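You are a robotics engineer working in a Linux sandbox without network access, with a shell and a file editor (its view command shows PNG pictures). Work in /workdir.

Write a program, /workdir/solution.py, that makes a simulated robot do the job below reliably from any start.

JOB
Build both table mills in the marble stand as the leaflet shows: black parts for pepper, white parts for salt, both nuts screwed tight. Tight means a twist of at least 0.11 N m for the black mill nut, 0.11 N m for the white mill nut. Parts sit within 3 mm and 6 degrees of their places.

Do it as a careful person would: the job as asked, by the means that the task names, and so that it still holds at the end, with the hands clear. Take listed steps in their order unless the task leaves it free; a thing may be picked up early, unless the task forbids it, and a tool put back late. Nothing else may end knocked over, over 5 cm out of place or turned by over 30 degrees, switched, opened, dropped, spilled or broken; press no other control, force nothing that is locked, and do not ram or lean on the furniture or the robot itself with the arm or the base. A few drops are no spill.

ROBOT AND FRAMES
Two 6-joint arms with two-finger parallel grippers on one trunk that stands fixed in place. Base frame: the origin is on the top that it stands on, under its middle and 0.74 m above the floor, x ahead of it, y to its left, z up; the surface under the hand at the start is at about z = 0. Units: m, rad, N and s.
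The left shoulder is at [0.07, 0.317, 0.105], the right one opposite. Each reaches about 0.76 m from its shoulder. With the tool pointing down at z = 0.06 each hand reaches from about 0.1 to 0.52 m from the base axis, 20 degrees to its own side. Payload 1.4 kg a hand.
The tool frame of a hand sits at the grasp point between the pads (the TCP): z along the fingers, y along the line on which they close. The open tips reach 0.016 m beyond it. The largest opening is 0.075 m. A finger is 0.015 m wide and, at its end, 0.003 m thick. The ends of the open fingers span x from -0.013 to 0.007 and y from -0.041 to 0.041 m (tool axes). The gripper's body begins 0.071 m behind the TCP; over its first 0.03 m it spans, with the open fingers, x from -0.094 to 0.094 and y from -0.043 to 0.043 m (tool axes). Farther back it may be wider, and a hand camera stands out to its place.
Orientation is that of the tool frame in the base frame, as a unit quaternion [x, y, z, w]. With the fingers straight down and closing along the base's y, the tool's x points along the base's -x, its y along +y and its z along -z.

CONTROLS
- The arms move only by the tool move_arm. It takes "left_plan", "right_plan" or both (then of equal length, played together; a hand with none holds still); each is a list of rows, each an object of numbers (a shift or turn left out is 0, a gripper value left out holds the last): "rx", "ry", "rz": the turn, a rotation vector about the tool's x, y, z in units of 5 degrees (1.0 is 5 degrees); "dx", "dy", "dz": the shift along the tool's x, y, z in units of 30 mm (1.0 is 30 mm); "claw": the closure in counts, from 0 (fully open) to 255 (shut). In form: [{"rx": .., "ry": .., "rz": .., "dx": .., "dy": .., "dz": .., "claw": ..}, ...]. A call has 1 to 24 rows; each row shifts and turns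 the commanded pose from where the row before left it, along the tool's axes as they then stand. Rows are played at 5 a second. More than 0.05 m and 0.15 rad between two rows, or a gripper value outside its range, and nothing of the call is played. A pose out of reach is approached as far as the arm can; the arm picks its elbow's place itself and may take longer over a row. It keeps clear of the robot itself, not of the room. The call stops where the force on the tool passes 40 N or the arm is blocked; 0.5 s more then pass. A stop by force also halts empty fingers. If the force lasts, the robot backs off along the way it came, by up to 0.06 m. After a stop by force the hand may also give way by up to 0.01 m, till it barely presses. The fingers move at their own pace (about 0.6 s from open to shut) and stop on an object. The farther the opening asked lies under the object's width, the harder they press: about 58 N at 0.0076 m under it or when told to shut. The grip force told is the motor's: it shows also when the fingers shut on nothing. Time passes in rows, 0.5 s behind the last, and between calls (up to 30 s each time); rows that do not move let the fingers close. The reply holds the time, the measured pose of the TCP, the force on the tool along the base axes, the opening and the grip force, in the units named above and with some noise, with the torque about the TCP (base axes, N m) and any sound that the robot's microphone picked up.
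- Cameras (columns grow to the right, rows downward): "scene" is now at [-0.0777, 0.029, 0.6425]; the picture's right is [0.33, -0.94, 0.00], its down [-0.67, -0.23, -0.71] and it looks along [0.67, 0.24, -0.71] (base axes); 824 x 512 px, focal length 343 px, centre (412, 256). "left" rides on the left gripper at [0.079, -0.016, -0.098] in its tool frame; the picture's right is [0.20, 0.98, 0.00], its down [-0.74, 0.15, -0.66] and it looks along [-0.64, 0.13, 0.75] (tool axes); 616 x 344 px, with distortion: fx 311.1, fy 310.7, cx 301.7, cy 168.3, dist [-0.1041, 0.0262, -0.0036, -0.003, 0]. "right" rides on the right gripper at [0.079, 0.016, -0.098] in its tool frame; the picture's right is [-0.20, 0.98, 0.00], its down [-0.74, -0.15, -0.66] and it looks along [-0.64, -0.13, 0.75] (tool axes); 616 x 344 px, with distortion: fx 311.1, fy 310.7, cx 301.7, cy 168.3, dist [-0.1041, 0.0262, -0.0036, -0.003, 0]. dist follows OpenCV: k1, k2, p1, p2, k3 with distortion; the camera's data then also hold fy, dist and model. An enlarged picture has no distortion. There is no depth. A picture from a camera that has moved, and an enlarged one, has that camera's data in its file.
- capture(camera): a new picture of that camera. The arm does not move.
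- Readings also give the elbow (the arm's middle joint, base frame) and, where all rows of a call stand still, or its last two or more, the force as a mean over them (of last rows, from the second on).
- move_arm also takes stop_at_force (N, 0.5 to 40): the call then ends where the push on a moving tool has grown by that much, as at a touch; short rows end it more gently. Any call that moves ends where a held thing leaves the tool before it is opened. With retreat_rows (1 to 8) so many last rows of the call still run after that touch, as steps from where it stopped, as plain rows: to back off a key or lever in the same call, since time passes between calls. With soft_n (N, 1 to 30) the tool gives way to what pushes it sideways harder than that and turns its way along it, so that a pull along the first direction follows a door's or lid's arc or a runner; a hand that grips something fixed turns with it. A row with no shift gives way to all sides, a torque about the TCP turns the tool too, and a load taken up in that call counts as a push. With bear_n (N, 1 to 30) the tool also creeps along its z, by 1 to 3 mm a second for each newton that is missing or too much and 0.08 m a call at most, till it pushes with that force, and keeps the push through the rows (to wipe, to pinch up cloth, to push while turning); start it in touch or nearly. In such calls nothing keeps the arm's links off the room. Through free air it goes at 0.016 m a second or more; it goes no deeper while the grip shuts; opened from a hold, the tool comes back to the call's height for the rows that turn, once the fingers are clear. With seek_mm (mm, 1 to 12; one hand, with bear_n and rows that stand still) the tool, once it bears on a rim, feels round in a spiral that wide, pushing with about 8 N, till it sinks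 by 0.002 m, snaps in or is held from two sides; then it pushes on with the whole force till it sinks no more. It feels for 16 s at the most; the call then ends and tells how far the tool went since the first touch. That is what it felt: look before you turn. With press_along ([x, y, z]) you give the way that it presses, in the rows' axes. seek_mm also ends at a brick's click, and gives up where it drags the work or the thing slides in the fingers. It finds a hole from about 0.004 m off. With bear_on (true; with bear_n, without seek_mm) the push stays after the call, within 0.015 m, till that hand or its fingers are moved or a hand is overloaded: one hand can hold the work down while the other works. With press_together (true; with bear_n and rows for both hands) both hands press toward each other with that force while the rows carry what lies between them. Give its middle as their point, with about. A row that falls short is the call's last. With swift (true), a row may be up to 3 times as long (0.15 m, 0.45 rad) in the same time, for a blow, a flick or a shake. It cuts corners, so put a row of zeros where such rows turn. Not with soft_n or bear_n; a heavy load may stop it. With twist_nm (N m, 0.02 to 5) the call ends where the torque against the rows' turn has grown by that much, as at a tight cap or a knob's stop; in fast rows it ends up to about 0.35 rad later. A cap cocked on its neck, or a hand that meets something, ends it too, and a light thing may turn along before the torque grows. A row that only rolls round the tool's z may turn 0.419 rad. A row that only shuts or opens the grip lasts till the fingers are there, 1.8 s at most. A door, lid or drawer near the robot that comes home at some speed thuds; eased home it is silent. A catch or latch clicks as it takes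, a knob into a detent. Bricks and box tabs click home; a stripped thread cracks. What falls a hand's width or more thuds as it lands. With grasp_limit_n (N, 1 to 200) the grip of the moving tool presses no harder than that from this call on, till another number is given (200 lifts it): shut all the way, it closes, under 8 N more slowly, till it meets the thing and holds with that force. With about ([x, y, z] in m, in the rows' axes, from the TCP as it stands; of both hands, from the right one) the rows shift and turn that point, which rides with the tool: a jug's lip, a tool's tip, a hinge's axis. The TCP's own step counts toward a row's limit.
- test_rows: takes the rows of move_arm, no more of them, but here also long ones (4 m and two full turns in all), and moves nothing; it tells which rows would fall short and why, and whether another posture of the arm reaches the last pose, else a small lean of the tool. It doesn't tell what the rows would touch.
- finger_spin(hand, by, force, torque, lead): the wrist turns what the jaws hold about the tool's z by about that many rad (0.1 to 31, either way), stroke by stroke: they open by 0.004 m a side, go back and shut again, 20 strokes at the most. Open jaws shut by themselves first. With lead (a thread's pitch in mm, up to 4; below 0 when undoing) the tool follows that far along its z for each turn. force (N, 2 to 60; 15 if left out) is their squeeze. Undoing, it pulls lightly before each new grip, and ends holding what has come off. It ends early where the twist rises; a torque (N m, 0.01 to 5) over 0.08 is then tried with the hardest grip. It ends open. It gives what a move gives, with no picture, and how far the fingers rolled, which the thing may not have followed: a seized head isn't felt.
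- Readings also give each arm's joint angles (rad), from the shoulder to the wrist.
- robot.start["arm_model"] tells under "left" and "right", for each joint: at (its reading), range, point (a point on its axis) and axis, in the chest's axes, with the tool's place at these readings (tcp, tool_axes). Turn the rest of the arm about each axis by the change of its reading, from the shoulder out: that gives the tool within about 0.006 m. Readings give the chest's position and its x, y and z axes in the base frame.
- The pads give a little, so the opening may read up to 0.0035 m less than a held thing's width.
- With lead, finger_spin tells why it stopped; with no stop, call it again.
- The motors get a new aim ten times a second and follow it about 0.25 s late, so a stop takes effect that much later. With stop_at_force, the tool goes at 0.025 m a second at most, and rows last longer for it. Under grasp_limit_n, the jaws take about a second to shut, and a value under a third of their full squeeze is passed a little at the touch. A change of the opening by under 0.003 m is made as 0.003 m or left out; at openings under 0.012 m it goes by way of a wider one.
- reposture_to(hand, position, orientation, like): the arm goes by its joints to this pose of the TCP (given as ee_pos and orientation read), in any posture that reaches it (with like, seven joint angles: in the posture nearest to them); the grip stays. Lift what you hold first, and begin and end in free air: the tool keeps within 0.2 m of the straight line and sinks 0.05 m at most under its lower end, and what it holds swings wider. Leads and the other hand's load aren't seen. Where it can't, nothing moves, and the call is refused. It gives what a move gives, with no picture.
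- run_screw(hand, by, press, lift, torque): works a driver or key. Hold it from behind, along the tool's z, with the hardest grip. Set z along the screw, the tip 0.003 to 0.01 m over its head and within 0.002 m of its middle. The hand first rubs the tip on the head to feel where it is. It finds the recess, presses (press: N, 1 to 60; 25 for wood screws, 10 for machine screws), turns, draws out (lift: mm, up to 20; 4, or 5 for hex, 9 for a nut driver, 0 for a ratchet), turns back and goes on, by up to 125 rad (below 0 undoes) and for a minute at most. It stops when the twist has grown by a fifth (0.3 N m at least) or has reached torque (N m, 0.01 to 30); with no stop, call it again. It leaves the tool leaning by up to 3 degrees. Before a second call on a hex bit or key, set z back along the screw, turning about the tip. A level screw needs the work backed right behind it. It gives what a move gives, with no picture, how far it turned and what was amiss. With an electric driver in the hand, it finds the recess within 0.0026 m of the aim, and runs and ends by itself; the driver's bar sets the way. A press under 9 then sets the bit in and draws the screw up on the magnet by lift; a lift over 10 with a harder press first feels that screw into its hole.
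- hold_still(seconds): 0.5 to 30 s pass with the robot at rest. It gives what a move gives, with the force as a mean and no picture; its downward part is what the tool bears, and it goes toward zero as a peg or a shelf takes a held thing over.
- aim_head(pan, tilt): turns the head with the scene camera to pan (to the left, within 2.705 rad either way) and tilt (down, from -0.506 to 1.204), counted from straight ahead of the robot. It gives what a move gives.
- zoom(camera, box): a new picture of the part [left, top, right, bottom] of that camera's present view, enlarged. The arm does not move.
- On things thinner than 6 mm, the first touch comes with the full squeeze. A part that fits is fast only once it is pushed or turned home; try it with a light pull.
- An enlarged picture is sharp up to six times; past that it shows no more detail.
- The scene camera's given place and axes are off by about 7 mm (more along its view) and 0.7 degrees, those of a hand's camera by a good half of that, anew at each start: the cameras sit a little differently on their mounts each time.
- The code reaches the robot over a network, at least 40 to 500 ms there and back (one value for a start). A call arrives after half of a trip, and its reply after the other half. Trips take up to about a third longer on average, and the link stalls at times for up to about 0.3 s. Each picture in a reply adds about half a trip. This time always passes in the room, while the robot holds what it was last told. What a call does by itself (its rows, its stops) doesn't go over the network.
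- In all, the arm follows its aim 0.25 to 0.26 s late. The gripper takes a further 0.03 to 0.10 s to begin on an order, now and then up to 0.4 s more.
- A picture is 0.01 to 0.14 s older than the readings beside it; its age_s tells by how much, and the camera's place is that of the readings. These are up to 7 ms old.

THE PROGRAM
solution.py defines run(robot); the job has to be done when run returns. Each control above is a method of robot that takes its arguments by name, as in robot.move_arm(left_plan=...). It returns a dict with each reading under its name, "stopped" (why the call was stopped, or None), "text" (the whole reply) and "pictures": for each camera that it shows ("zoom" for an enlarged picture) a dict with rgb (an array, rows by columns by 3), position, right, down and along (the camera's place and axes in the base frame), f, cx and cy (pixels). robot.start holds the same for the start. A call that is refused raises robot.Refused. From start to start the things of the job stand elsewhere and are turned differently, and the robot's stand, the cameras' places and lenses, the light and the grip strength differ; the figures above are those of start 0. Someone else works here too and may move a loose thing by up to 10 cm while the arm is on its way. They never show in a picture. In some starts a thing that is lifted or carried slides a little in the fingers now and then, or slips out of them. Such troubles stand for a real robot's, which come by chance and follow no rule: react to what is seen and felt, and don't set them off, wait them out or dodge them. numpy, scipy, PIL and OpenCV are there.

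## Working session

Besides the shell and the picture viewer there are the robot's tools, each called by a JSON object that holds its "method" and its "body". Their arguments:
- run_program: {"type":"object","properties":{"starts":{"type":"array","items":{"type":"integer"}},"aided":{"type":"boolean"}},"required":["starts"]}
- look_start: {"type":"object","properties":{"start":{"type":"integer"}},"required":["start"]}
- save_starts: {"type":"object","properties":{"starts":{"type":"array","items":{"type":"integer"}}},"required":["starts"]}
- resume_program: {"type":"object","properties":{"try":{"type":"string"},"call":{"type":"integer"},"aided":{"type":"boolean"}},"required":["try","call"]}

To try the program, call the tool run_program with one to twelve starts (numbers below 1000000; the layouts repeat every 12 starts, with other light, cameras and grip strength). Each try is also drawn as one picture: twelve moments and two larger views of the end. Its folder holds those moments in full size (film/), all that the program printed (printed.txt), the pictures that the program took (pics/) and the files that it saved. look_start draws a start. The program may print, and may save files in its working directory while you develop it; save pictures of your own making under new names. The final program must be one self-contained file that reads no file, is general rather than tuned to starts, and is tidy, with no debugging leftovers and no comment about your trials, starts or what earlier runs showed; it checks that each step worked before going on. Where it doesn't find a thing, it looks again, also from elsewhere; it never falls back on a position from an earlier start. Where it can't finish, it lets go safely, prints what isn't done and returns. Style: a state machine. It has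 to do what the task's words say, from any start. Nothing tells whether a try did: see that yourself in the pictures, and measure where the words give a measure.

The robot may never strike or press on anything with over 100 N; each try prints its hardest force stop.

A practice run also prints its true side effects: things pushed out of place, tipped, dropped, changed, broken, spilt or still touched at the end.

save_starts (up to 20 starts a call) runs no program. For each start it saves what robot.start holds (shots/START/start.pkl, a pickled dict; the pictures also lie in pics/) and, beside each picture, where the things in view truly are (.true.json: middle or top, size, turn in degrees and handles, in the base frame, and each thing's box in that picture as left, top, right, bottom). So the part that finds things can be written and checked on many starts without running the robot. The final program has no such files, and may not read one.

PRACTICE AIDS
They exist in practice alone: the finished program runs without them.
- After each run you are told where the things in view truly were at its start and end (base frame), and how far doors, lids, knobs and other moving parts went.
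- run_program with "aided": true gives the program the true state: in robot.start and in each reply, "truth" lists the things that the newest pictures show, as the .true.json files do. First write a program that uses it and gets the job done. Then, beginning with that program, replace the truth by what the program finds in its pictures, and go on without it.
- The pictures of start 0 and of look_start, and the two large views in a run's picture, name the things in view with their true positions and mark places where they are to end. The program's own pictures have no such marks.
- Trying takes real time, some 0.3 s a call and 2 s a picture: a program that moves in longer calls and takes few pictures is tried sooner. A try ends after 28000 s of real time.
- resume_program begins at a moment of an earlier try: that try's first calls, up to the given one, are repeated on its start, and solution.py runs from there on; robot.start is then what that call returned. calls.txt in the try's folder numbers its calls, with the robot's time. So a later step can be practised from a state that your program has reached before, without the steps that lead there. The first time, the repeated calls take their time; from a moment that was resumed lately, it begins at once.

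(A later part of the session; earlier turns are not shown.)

```bash
cd /workdir/dev && wc -l p*.py dbg.py && cat build.sh && cat p1_base.py p2_vision.py
```

```text
   121 p1_base.py
   445 p2_vision.py
   311 p3_arm.py
   144 p4_world.py
   279 p5_survey.py
   147 p6_plan.py
    86 p7_scout.py
   179 p8_pick.py
   302 p9_fit.py
   173 p9_job.py
    16 pics.py
   127 dbg.py
  2330 total
#!/bin/sh
cd /workdir/dev && cat p[0-9]_*.py > mill.py
"""Builds a pepper mill and a salt mill in their marble stand.

The left hand assembles. The right hand fetches what the left cannot reach and lends its camera
for a view from the side. Lengths are in m and angles in rad, unless a name or a note says mm.
"""
import itertools

import cv2
import numpy as np
from scipy import ndimage
from scipy.linalg import block_diag
from scipy.sparse.csgraph import shortest_path
from scipy.spatial import ConvexHull
from scipy.spatial.distance import cdist
from scipy.spatial.transform import Rotation

MM = 0.001
UP = np.array([0.0, 0.0, 1.0])


class Trouble(Exception):
    """A step did not work; the state machine decides what is tried next."""


# ---------------------------------------------------------------------------------- geometry

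def vec(*values):
    return np.array(values, float)


def norm(v):
    return np.sqrt(np.einsum("...i,...i", v, v))


def unit(v):
    return v / np.maximum(norm(v), 1e-12)[..., None]


def wrap(angle):
    return (angle + np.pi) % (2 * np.pi) - np.pi


def level(angle):
    """The level direction with this bearing."""
    return vec(np.cos(angle), np.sin(angle), 0.0)


def bearing(v):
    return np.arctan2(v[..., 1], v[..., 0])


def at_height(point, z):
    return vec(point[0], point[1], z)


def grid(*ranges):
    return [values.ravel() for values in np.meshgrid(*ranges, indexing="ij")]


def rot(rotvec):
    return Rotation.from_rotvec(rotvec).as_matrix()


def rotvec_of(matrix):
    return Rotation.from_matrix(matrix).as_rotvec()


def angle_between(a, b):
    return np.arctan2(norm(np.cross(a, b)), np.sum(a * b, axis=-1))


def turn_onto(a, b):
    """The shortest turn that takes direction a to direction b, as a rotation vector."""
    axis = np.cross(a, b)
    if norm(axis) < 1e-9:
        axis = np.cross(a, vec(0.6, 0.8, 0.0))
    return unit(axis) * angle_between(a, b)


def lopsided(way, along, across):
    """An ellipsoid, as a matrix, that reaches `along` this way and `across` all others."""
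    return across * np.eye(3) + (along - across) * np.outer(unit(way), unit(way))


class Pose:
    """A place p and axes R (as columns)."""

    def __init__(self, p, R=None):
        self.p = np.array(p, float)
        self.R = np.eye(3) if R is None else np.array(R, float)

    @staticmethod
    def along(p, axis):
        return Pose(p, rot(turn_onto(UP, axis)))

    @property
    def axis(self):
        return self.R[:, 2]

    def point(self, local):
        return np.asarray(local) @ self.R.T + self.p

    def local(self, points):
        return (np.asarray(points) - self.p) @ self.R

    def on_axis(self, height):
        return self.p + self.axis * height

    def __mul__(self, other):
        return Pose(self.point(other.p), self.R @ other.R)

    def inverse(self):
        return Pose(-self.p @ self.R, self.R.T)

    def shifted(self, shift):
        return Pose(self.p + shift, self.R)

    def turned(self, rotvec, about):
        R = rot(rotvec)
        return Pose(about + R @ (self.p - about), R @ self.R)


# ---------------------------------------------------------------------------------- pictures

class View:
    """An undistorted picture with its camera."""

    BINS = 8
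    CHANNELS = np.float32([[0.33, 0.34, 0.33], [0.7, 0.0, -0.7], [-0.4, 0.8, -0.4]])

    def __init__(self, picture):
        self.rgb = np.asarray(picture["rgb"], np.float32)
        self.size = vec(self.rgb.shape[1], self.rgb.shape[0])
        self.eye = np.array(picture["position"], float)
        self.axes = np.array([picture[k] for k in ("right", "down", "along")], float)
        self.f = float(picture["f"])
        self.centre = vec(picture["cx"], picture["cy"]) - 0.5
        self._cache = {}

    def project(self, points):
        c = (np.asarray(points) - self.eye) @ self.axes.T
        return self.centre + self.f * c[..., :2] / np.maximum(c[..., 2:], 1e-3)

    def depth(self, points):
        return (np.asarray(points) - self.eye) @ self.axes[2]

    def ray(self, pixels):
        xy = (np.asarray(pixels) - self.centre) / self.f
        return xy @ self.axes[:2] + self.axes[2]

    def on_plane(self, pixels, z=0.0):
        ray = self.ray(pixels)
        return self.eye + ray * (z - self.eye[2]) / np.minimum(ray[..., 2:], -1e-3)

    def holds(self, pixels, border=3):
        return np.all((pixels > border) & (pixels < self.size - 1 - border), axis=-1)

    @staticmethod
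    def sample(image, pixels):
        """The image's values at pixels of any array shape."""
        flat = np.asarray(pixels, np.float32).reshape(-1, 2)
        grid = np.zeros((len(flat) // 1024 + 1, 1024, 2), np.float32)
        grid.reshape(-1, 2)[:len(flat)] = flat
        values = cv2.remap(image, grid, None, cv2.INTER_LINEAR, borderMode=cv2.BORDER_REPLICATE)
        return values.reshape((-1,) + image.shape[2:])[:len(flat)].reshape(pixels.shape[:-1] + image.shape[2:])

    def slopes(self, blur):
        """Slopes of brightness and colour along columns and rows, in units of the picture's grain."""
        if ("slopes", blur) not in self._cache:
            smooth = cv2.GaussianBlur(cv2.transform(self.rgb, self.CHANNELS), (0, 0), blur)
            gx, gy = (cv2.Sobel(smooth, cv2.CV_32F, *order, ksize=1, scale=0.5) for order in ((1, 0), (0, 1)))
            grain = np.percentile(np.abs(gx[::7, ::7]), 40, axis=(0, 1)) * 1.9
            scale = np.diag(1 / np.maximum(grain, 0.3 / blur))
            self._cache["slopes", blur] = cv2.transform(gx, scale), cv2.transform(gy, scale)
        return self._cache["slopes", blur]

    @staticmethod
    def edge_worth(across, along):
        """0 to 1: how surely slopes across and along a line mean an edge on that line."""
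        strength = np.maximum(norm(across) - 0.8 * norm(along), 0.0)
        return strength ** 2 / (strength ** 2 + 9.0)

    def edge_maps(self):
        """For each direction of the normal, a half-size map of the edges' worth."""
        if "maps" not in self._cache:
            gx, gy = (g[::2, ::2].copy() for g in self.slopes(1.6))
            angles = np.float32(np.arange(self.BINS) * np.pi / self.BINS)
            worth = [self.edge_worth(gx * c + gy * s, gy * c - gx * s).astype(np.float32)
                     for c, s in zip(np.cos(angles), np.sin(angles))]
            self._cache["maps"] = [cv2.GaussianBlur(w, (0, 0), 0.7) for w in worth]
        return self._cache["maps"]

    def edge_profiles(self, pixels, normals, offsets, blur):
        """The worth of an edge at each offset along each normal."""
        tangents = normals[:, ::-1] * (-1, 1)
        spots = (pixels[:, None, None] + normals[:, None, None] * offsets[None, :, None, None]
                 + tangents[:, None, None] * vec(-2.5, 0.0, 2.5)[None, None, :, None])
        gx, gy = (self.sample(g, spots).mean(axis=2) for g in self.slopes(blur))
        nx, ny = normals[:, :1, None], normals[:, 1:, None]
        across, along = gx * nx + gy * ny, gy * nx - gx * ny
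        return self.edge_worth(across, along), norm(across)


# ---------------------------------------------------------------------------------- shapes

def circle(x, y, z, radius):
    return [(x + radius * np.cos(t), y + radius * np.sin(t), z) for t in np.linspace(0, 2 * np.pi, 41)]


class Turned:
    """A solid of revolution about its z. Its outlines are lists of (radius, height) in mm.

    `walls` give a silhouette, `rims` show as circles; each ends with a weight. `section` is a
    list of polygons of the solid, for what it hides. `drums` (radius, bottom, top) enclose it.
    The band `face` (bottom, top, radius) shows its colour.
    """

    CELL = 0.25 * MM

    def __init__(self, section, walls, rims, drums=None, face=None, reversible=False):
        self.section, self.walls, self.rims, self.reversible = section, walls, rims, reversible
        self.radius, self.height = np.vstack(section).max(axis=0) * MM
        self.drums = drums or [(self.radius / MM, 0, self.height / MM)]
        self.face = vec(*face) * MM if face else vec(0.3 * self.height, 0.97 * self.height, 0.85 * self.radius)
        self.hulls = np.array([circle(0, 0, z0, r)[::2] + circle(0, 0, z1, r)[::2] for r, z0, z1 in self.drums]) * MM
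        self.corners = self.hulls.reshape(-1, 3)
        solid = np.zeros((int(self.height / self.CELL) + 4, int(self.radius / self.CELL) + 4), np.uint8)
        for polygon in section:
            cv2.fillPoly(solid, [np.round(np.array(polygon) * MM / self.CELL + (0, 1)).astype(np.int32)], 1)
        self.solid = cv2.erode(solid, np.ones((5, 5), np.uint8)) > 0

    def topped(self, other, lift):
        """This solid with another one on its axis, `lift` higher."""
        dz = lift / MM
        return Turned(self.section + [[(r, z + dz) for r, z in polygon] for polygon in other.section],
                      self.walls + [(r0, z0 + dz, r1, z1 + dz, w) for r0, z0, r1, z1, w in other.walls],
                      self.rims + [(r, z + dz, w) for r, z, w in other.rims],
                      self.drums + [(r, z0 + dz, z1 + dz) for r, z0, z1 in other.drums])

    def gap(self, pose, points):
        """How far the points lie outside."""
        local = pose.local(points)
        r, z0, z1 = np.transpose(self.drums) * MM
        out, z = norm(local[..., None, :2]) - r, local[..., 2:]
        over = np.maximum(z0 - z, z - z1)
        return (np.hypot(np.maximum(out, 0), np.maximum(over, 0)) + np.minimum(np.maximum(out, over), 0)).min(axis=-1)

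    def hides(self, pose, points, eye):
        """Which of the points this solid hides from the eye."""
        start = pose.local(points)
        ray = unit(pose.local(eye) - start)
        flat = np.maximum(norm(ray[:, :2]), 1e-3)
        nearest = -np.sum(start[:, :2] * ray[:, :2], axis=1) / flat ** 2
        inside = np.sqrt(np.maximum(self.radius ** 2 - norm(start[:, :2] + ray[:, :2] * nearest[:, None]) ** 2, 0)) / flat
        ends = np.sort((vec(0, self.height) - start[:, 2:]) / (ray[:, 2:] + 1e-9), axis=1)
        enters = np.maximum(np.maximum(nearest - inside, ends[:, 0]), 0)
        leaves = np.minimum(np.minimum(nearest + inside, ends[:, 1]), norm(pose.local(eye) - start))
        steps = np.linspace(enters, np.maximum(leaves, enters), 64, axis=1)
        x, y, z = (start[:, k, None] + ray[:, k, None] * steps for k in range(3))
        column = np.minimum(np.sqrt(x * x + y * y) / self.CELL, self.solid.shape[1] - 1)
        row = np.clip(z / self.CELL + 1.5, 0, self.solid.shape[0] - 1)
        return self.solid[row.astype(int), column.astype(int)].any(axis=1)

    def edges(self, pose, eye, spacing):
        """Points on the edges that the eye sees, with their directions, weights and line numbers."""
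        seen_from = pose.local(eye)
        distance, facing = np.hypot(*seen_from[:2]) + 1e-9, bearing(seen_from)
        lines = []
        for number, (r, z, weight) in enumerate(self.rims):
            t = np.linspace(0, 2 * np.pi, max(12, int(2 * np.pi * r * MM / spacing)), endpoint=False)
            c, s = np.cos(t), np.sin(t)
            lines.append((np.c_[r * c, r * s, z + 0 * t] * MM, np.c_[-s, c, 0 * t], weight, number))
        for number, (r0, z0, r1, z1, weight) in enumerate(self.walls, len(self.rims)):
            cosine = (r0 * MM + (r1 - r0) / (z1 - z0) * (seen_from[2] - z0 * MM)) / distance
            if abs(cosine) < 1:
                count = max(2, int(abs(z1 - z0) * MM / spacing))
                t = (np.arange(count)[:, None] + 0.5) / count
                for side in (-1, 1):
                    out = level(facing + side * np.arccos(cosine))
                    a, b = (out * r0 + UP * z0) * MM, (out * r1 + UP * z1) * MM
                    lines.append((a + (b - a) * t, unit(b - a) + 0 * t, weight, number))
        return visible_edges(self, pose, eye, lines)


def drum(radius, height):
    return Turned([[(0, 0), (radius, 0), (radius, height), (0, height)]], [], [])


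def visible_edges(shape, pose, eye, lines):
    points = pose.point(np.vstack([line[0] for line in lines]))
    tangents = np.vstack([line[1] for line in lines]) @ pose.R.T
    weights, numbers = (np.concatenate([np.full(len(line[0]), line[k]) for line in lines]) for k in (2, 3))
    shown = ~shape.hides(pose, points, eye)
    return points[shown], tangents[shown], weights[shown], numbers[shown]


class Block:
    """A convex solid, given by its corners, with `lines` (corners, weight) that show as edges; all in mm."""

    def __init__(self, corners, lines=()):
        self.corners = np.array(corners, float) * MM
        self.hulls = self.corners[None]
        self.lines = [(np.array(line, float) * MM, weight) for line, weight in lines]
        self.planes = np.unique(ConvexHull(self.corners).equations.round(6), axis=0)
        self.radius, self.height = norm(self.corners[:, :2]).max(), self.corners[:, 2].max()

    @staticmethod
    def slab(length, width, height, lines=()):
        ring = [(x * length / 2, y * width / 2) for x, y in ((-1, -1), (1, -1), (1, 1), (-1, 1), (-1, -1))]
        top, foot = ([(x, y, z) for x, y in ring] for z in (height, 0))
        return Block(top + foot, [(top, 1.0), (foot, 0.3), *lines])

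    def gap(self, pose, points):
        """How far the points lie outside, at the least."""
        return (pose.local(points) @ self.planes[:, :3].T + self.planes[:, 3]).max(axis=-1)

    def hides(self, pose, points, eye):
        start = pose.local(points)
        outside = start @ self.planes[:, :3].T + self.planes[:, 3] + 0.2 * MM
        closing = (pose.local(eye) - start) @ self.planes[:, :3].T
        crossing = -outside / np.where(np.abs(closing) < 1e-12, 1e-12, closing)
        enters = np.where(closing < 0, crossing, 0.0).max(axis=1)
        leaves = np.where(closing >= 0, crossing, 1.0).min(axis=1)
        return enters < leaves

    def edges(self, pose, eye, spacing):
        lines = []
        for number, (corners, weight) in enumerate(self.lines):
            for a, b in zip(corners, corners[1:]):
                count = max(1, int(norm(b - a) / spacing))
                t = (np.arange(count)[:, None] + 0.5) / count
                lines.append((a + (b - a) * t, unit(b - a) + 0 * t, weight, number))
        return visible_edges(self, pose, eye, lines)


class Balls:
    """A solid made of balls."""

    AROUND = unit(np.array([way for way in itertools.product((-1.0, 0.0, 1.0), repeat=3) if any(way)]))

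    def __init__(self, centres, radii):
        self.centres, self.radii = centres, radii
        self.hulls = centres[:, None] + radii[:, None, None] * self.AROUND
        self.corners = self.hulls.reshape(-1, 3)

    def gap(self, pose, points):
        return (cdist(pose.local(points), self.centres) - self.radii).min(axis=1)

    @staticmethod
    def cover(centres, radii, points, eye):
        ray, toward = eye - points, centres - points[:, None]
        share = np.clip(np.sum(toward * ray[:, None], axis=-1) / np.sum(ray * ray, axis=-1)[:, None], 0, 1)
        return (norm(toward - share[..., None] * ray[:, None]) < radii).any(axis=1)

    def hides(self, pose, points, eye):
        return self.cover(self.centres, self.radii, pose.local(points), pose.local(eye))


def fingertips(opening):
    """The outlines of both fingertips as the hand's own camera sees them, in the tool's frame."""
    back = [(6, 2.9, 15.5), (6.6, 3.8, 9.6), (7.2, 4.5, 2.6), (8, 5.1, -5.4), (8, 8.4, -17.4)]
    pad = [(5.4, 0.15, 15), (-4.5, 0.15, 15), (-13.3, 0.15, 4.6), (-26, 0.15, -11.4)]
    lines = [([(x, side * (opening / MM / 2 + y), z) for x, y, z in line], 1.0)
             for side in (-1, 1) for line in (back, pad)]
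    return Block([(x, y, z) for x in (-95, 12) for y in (-45, 45) for z in (-85, -60)] + [(-95, 0, -59)], lines)


def finger(side):
    """One finger as two blocks, in the tool's frame but with its pad on y = 0; the first has its outlines."""
    end = [(-36, -18, 7), (-13.3, 4.6, 4.5), (-5.3, 15.8, 3), (5.8, 15.8, 3), (7.2, 2.6, 4.5), (8.2, -18, 8.5)]
    root = [(8.5, -18, 9), (-38, -18, 7), (9, -45, 30), (-95, -50, 20), (9, -70, 30), (-95, -70, 20)]
    faces = [[[(x, side * thickness * outer, z) for x, z, thickness in piece] for outer in (0, 1)] for piece in (end, root)]
    return [Block(faces[0][0] + faces[0][1], [(face, 1.0) for face in faces[0]]), Block(faces[1][0] + faces[1][1])]


FINGERS = {side: finger(side) for side in (-1, 1)}


def finger_pair(near, opening):
    """The outlines of both fingers' ends, in the tool's frame, as they look from the side `near`."""
    lines = [(line / MM + (0, side * opening / MM / 2, 0), weight) for side in (near, -near) for line, weight in FINGERS[side][0].lines]
    return Block(np.vstack([line for line, _ in lines[:2]]), lines[:3])


# The inner ends of the plates that the arms stand on, in the base frame.
PLATES = Block([(x, y, z) for x in (24, 96) for y in (-300, 300) for z in (0, 2)],
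               [([(x, side * y, 2) for x, y in ((24, 265), (24, 205), (29, 200), (91, 200), (96, 205), (96, 250))], 1.0)
                for side in (-1, 1)]
               + [(circle(x, y, 2, 3)[::5], 1.0) for x in (40, 80) for y in (-250, -210, 210, 250)])
# The stand's wells lie along its x; its labels lie toward -y.
WELLS = [vec(x, 0.008, 0.012) for x in (-0.055, 0.055)]
LABELS = [vec(x, -0.037, 0.026) for x in (-0.055, 0.055)]
STAND = Block.slab(210, 100, 26, [(circle(x, 8, 26, 29.3), 1.5) for x in (-55, 55)])
PEGS = [vec(x, 0.0, 0.009) for x in (-0.081, -0.027, 0.027, 0.081)]
BOARD = Block.slab(210, 44, 9)
PEG = Block.slab(5, 5, 11)
SHAPES = {
    "jar": Turned(
        [[(0, 0), (25, 0), (28, 4), (25.7, 88), (25.5, 90), (20.8, 90), (20.8, 100), (19.8, 102), (17.7, 102),
          (17.5, 96), (3, 96), (3, 146.5), (1.8, 148), (0, 148)]],
        [(27.6, 6, 25.4, 84, 0.3), (20.8, 91, 20.7, 100, 1), (3, 97, 3, 139, 1), (2.75, 140, 2.75, 146.3, 2)],
        [(25.5, 90, 1), (25.6, 87.8, 0.4), (19.8, 102, 0.7), (17.7, 102, 0.7), (20.8, 90, 0.3), (17.5, 96, 0.3),
         (27, 1, 0.3), (1.9, 148, 1)],
        [(28, 0, 90), (21, 90, 102), (3, 102, 148)], (90, 102, 19.5)),
    "spring": Turned(
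        [[(4.8, 0), (6.3, 0), (6.3, 16), (4.8, 16)]],
        [(6.2, 1, 6.2, 15, 1)],
        [(6.15, 0.5, 1), (6.15, 15.5, 1), (4.72, 15.8, 0.7), (4.72, 0.2, 0.7)], reversible=True),
    "ring": Turned(
        [[(13, 0), (16.3, 0), (17, 23), (16.3, 24), (13, 24)]],
        [(16.75, 1, 16.9, 23, 1)],
        [(16.6, 0.4, 1), (16.9, 23.4, 1), (13, 24, 1), (13, 0, 1)], reversible=True),
    "cone": Turned(
        [[(3.6, 0), (8, 0), (11.5, 10), (11.5, 19), (9, 20), (3.6, 20)]],
        [(8.5, 0.5, 11.6, 10, 1), (11.6, 10, 11.6, 18.5, 1)],
        [(8.2, 0, 1), (11.6, 10, 0.3), (11.55, 19, 0.7), (3.6, 20, 1.5), (3.6, 0, 1.5)]),
    "crown": Turned(
        [[(22, 0), (25.7, 0), (27, 48), (25.6, 50), (3.7, 50), (3.7, 44), (22, 44)]],
        [(25.7, 1, 27, 47, 1)],
        [(25.5, 0.3, 0.5), (25.7, 50, 1), (26.9, 48, 0.3), (3.7, 50, 3), (22, 0, 0.5)], face=(46, 50, 18)),
    "nut": Turned(
        [[(0, 12), (3.2, 12), (3.2, 0), (12.3, 0), (13, 1), (13, 14.5), (11, 17), (0, 17)]],
        [(13.05, 1, 13.05, 14.5, 1)],
        [(12.6, 0.4, 1), (13.05, 14.5, 0.3), (11.05, 17, 1), (3.2, 0, 1.5)]),
}
SEATS = {"jar": 0.0, "spring": 0.096, "ring": 0.096, "cone": 0.112, "crown": 0.090, "nut": 0.140}


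# ---------------------------------------------------------------------------------- fitting

class Fit:
    """Lays a shape's edges onto those of a picture, starting from a guessed pose.

    `spread` (m) and `tilt` (rad) tell how far off the guess may be: each is one size, one for each
    base axis, or an ellipsoid. `screens` are (shape, pose) pairs that may stand in front. `span`
    limits the edges that count to these heights of the shape. It tilts about its middle, or about
    the height `pivot`.
    """

    def __init__(self, view, shape, guess, spread, tilt=0.05, screens=(), span=None, pivot=None):
        self.view, self.shape, self.guess, self.span = view, shape, guess, span
        outline = shape.edges(guess, view.eye, shape.radius / 3)[0]
        outline = np.vstack([outline, guess.point(shape.corners[::3] * (1.05, 1.05, 1.0))])
        self.screens = [(solid, place) for solid, place in screens if solid.hides(place, outline, view.eye).any()]
        height = np.mean(span) if span else max(shape.height, 0) / 2
        self.pivot_height = height if pivot is None else pivot
        self.pivot, middle = guess.on_axis(self.pivot_height), guess.on_axis(height)
        self.pose, self.score, self.share, self.whole_weight = guess, 0.0, 0.0, 1.0
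        self.scale = view.f / max(view.depth(middle), 0.02)
        self.spacing = np.clip(shape.radius * self.scale / 14, 2, 6) / self.scale
        spread, tilt = (size if np.ndim(size) == 2 else np.eye(3) * size for size in (spread, tilt))
        self.prior = np.linalg.inv(block_diag(spread @ spread, tilt @ tilt))
        sight = unit(middle - view.eye)
        self.deeper = sight / np.sqrt(sight @ self.prior[:3, :3] @ sight)
        to_pixels = self.scale * (view.axes[:2] - np.outer((view.project(middle) - view.centre) / view.f, view.axes[2]))
        self.scatter = to_pixels @ spread @ spread @ to_pixels.T

    def edges(self, pose):
        points, tangents, weights, numbers = self.shape.edges(pose, self.view.eye, self.spacing)
        keep = np.ones(len(points), bool)
        if self.span:
            heights = pose.local(points)[:, 2]
            keep &= (heights >= self.span[0]) & (heights <= self.span[1])
        self.whole_weight = weights[keep].sum()
        for shape, place in self.screens:
            keep &= ~shape.hides(place, points, self.view.eye)
        return points[keep], tangents[keep], weights[keep], numbers[keep]

    def in_picture(self, points, tangents):
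        pixels = self.view.project(points)
        run = unit(self.view.project(points + tangents * 1e-4) - pixels)
        return pixels, run[:, ::-1] * (1, -1)

    def starts(self, guess, count):
        """The likeliest shifts of a guess across the line of sight."""
        points, tangents, weights, _ = self.edges(guess)
        reach = int(np.clip(1.25 * np.sqrt(self.scatter.diagonal().max()), 2, 130))
        pixels, normals = self.in_picture(points, tangents)
        bins = np.round(bearing(normals) / np.pi * View.BINS).astype(int) % View.BINS
        maps = [np.pad(m, 2 * reach + 1, constant_values=0.12) for m in self.view.edge_maps()]
        total = np.zeros((2 * reach + 1,) * 2, np.float32)
        near = self.view.holds(pixels, -2 * reach + 2)
        for (x, y), k, weight in zip(np.round(pixels[near] / 2).astype(int) + reach + 1, bins[near], weights[near]):
            total += np.float32(weight) * maps[k][y:y + 2 * reach + 1, x:x + 2 * reach + 1]
        shifts = 2.0 * np.stack(np.meshgrid(*[np.arange(-reach, reach + 1)] * 2), axis=-1)
        total = total / max(weights[near].sum(), 1e-6) - 0.006 * np.sum(shifts @ np.linalg.inv(self.scatter) * shifts, axis=-1)
        rows, columns = np.nonzero(total == ndimage.maximum_filter(total, 5))
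        best = np.argsort(-total[rows, columns])[:count]
        return [guess.shifted(shifts[rows[i], columns[i]] @ self.view.axes[:2] / self.scale) for i in best]

    def error(self, pose):
        return np.r_[pose.on_axis(self.pivot_height) - self.pivot, rotvec_of(pose.R @ self.guess.R.T)]

    def refine(self, pose, slacks=(5, 4, 3, 2.2, 1.6, 1.2, 1.0, 1.0)):
        """Draws the edges, round by round, to the picture's edges within a shrinking slack (px)."""
        for round_number, slack in enumerate(slacks):
            if round_number % 3 == 0:
                points, tangents, weights, _ = self.edges(pose)
                local, runs = pose.local(points), tangents @ pose.R
            points = pose.point(local)
            pixels, normals = self.in_picture(points, runs @ pose.R.T)
            offsets = np.linspace(-2.5, 2.5, 21) * slack
            worth, strength = self.view.edge_profiles(pixels, normals, offsets, 1.6 if slack > 2 else 1.1)
            crest = (strength / (ndimage.maximum_filter1d(strength, int(8 / slack) * 2 + 1, axis=1) + 1e-6)) ** 6
            belief = worth * crest * np.exp(-0.5 * (offsets / slack) ** 2)
            mass = belief.sum(axis=1) + 1e-9
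            misses = belief @ offsets / mass
            trust = belief.max(axis=1)
            trust = weights * self.view.holds(pixels) * trust / (trust + 0.15) / (6 * (slack ** 2 + 0.5))
            pivot = pose.on_axis(self.pivot_height)
            pull = (self.view.f * normals @ self.view.axes[:2]
                    - np.sum(normals * (pixels - self.view.centre), axis=1)[:, None] * self.view.axes[2])
            pull /= self.view.depth(points)[:, None]
            J = np.c_[pull, np.cross(points - pivot, pull)]
            step = np.linalg.solve(J.T @ (J * trust[:, None]) + self.prior,
                                   1.3 * J.T @ (trust * misses) - self.prior @ self.error(pose))
            pose = pose.turned(step[3:], pivot).shifted(step[:3])
        return pose

    def rate(self, pose):
        """The share of the edges that the picture bears out, and the share that is in view."""
        points, tangents, weights, _ = self.edges(pose)
        pixels, normals = self.in_picture(points, tangents)
        shown = self.view.holds(pixels)
        if shown.sum() < 8:
            return 0.0, 0.0
        worth, strength = self.view.edge_profiles(pixels, normals, np.arange(-4.0, 5.0), 1.1)
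        worth = worth[:, 3:6].max(axis=1) * (strength[:, 3:6].max(axis=1) / (strength.max(axis=1) + 1e-6)) ** 2
        return np.average(worth[shown], weights=weights[shown]), weights[shown].sum() / self.whole_weight

    @property
    def evidence(self):
        """The score, raised for a shape that explains much: for choosing among shapes."""
        return self.score * min(1.0, 0.4 + self.share) + 0.06 * np.log(self.score * self.share * self.whole_weight * self.spacing / 0.1 + 1e-3)

    def skin(self):
        """Points of the shape's upper part that the picture shows."""
        low, high, radius = self.shape.face
        points = self.pose.point([p for z in np.linspace(low, high, 5) for p in circle(0, 0, z, radius)[::2]])
        for shape, place in self.screens:
            points = points[~shape.hides(place, points, self.view.eye)]
        return points if len(points) else self.pose.p[None]

    def paleness(self):
        """How bright the shape is in blue, against what lies around it."""
        around = self.pose.on_axis(self.shape.height / 4) + circle(0, 0, 0, self.shape.radius + 0.025)
        own, other = (self.view.sample(self.view.rgb, self.view.project(points))[:, 2] for points in (self.skin(), around))
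        return np.percentile(own, 70) / (np.percentile(other, 60) + 1)

    def run(self, tries=3):
        """Searches and refines; with no tries, only refines the guess."""
        points = self.edges(self.guess)[0]
        if len(points) < 8:
            return self
        growth = np.ptp(self.view.project(points + self.deeper) - self.view.project(points), axis=0).max()
        guesses = [self.guess.shifted(k * self.deeper) for k in ((0, -1.3, 1.3) if growth > 8 else (0,))]
        best = -np.inf
        for start in [start for guess in guesses for start in self.starts(guess, tries)] or [self.guess]:
            pose = self.refine(start)
            score, share = self.rate(pose)
            error = self.error(pose)
            merit = score * share ** 0.3 - 0.004 * error @ self.prior @ error
            if merit > best:
                best, self.pose, self.score, self.share = merit, pose, score, share
        return self
```

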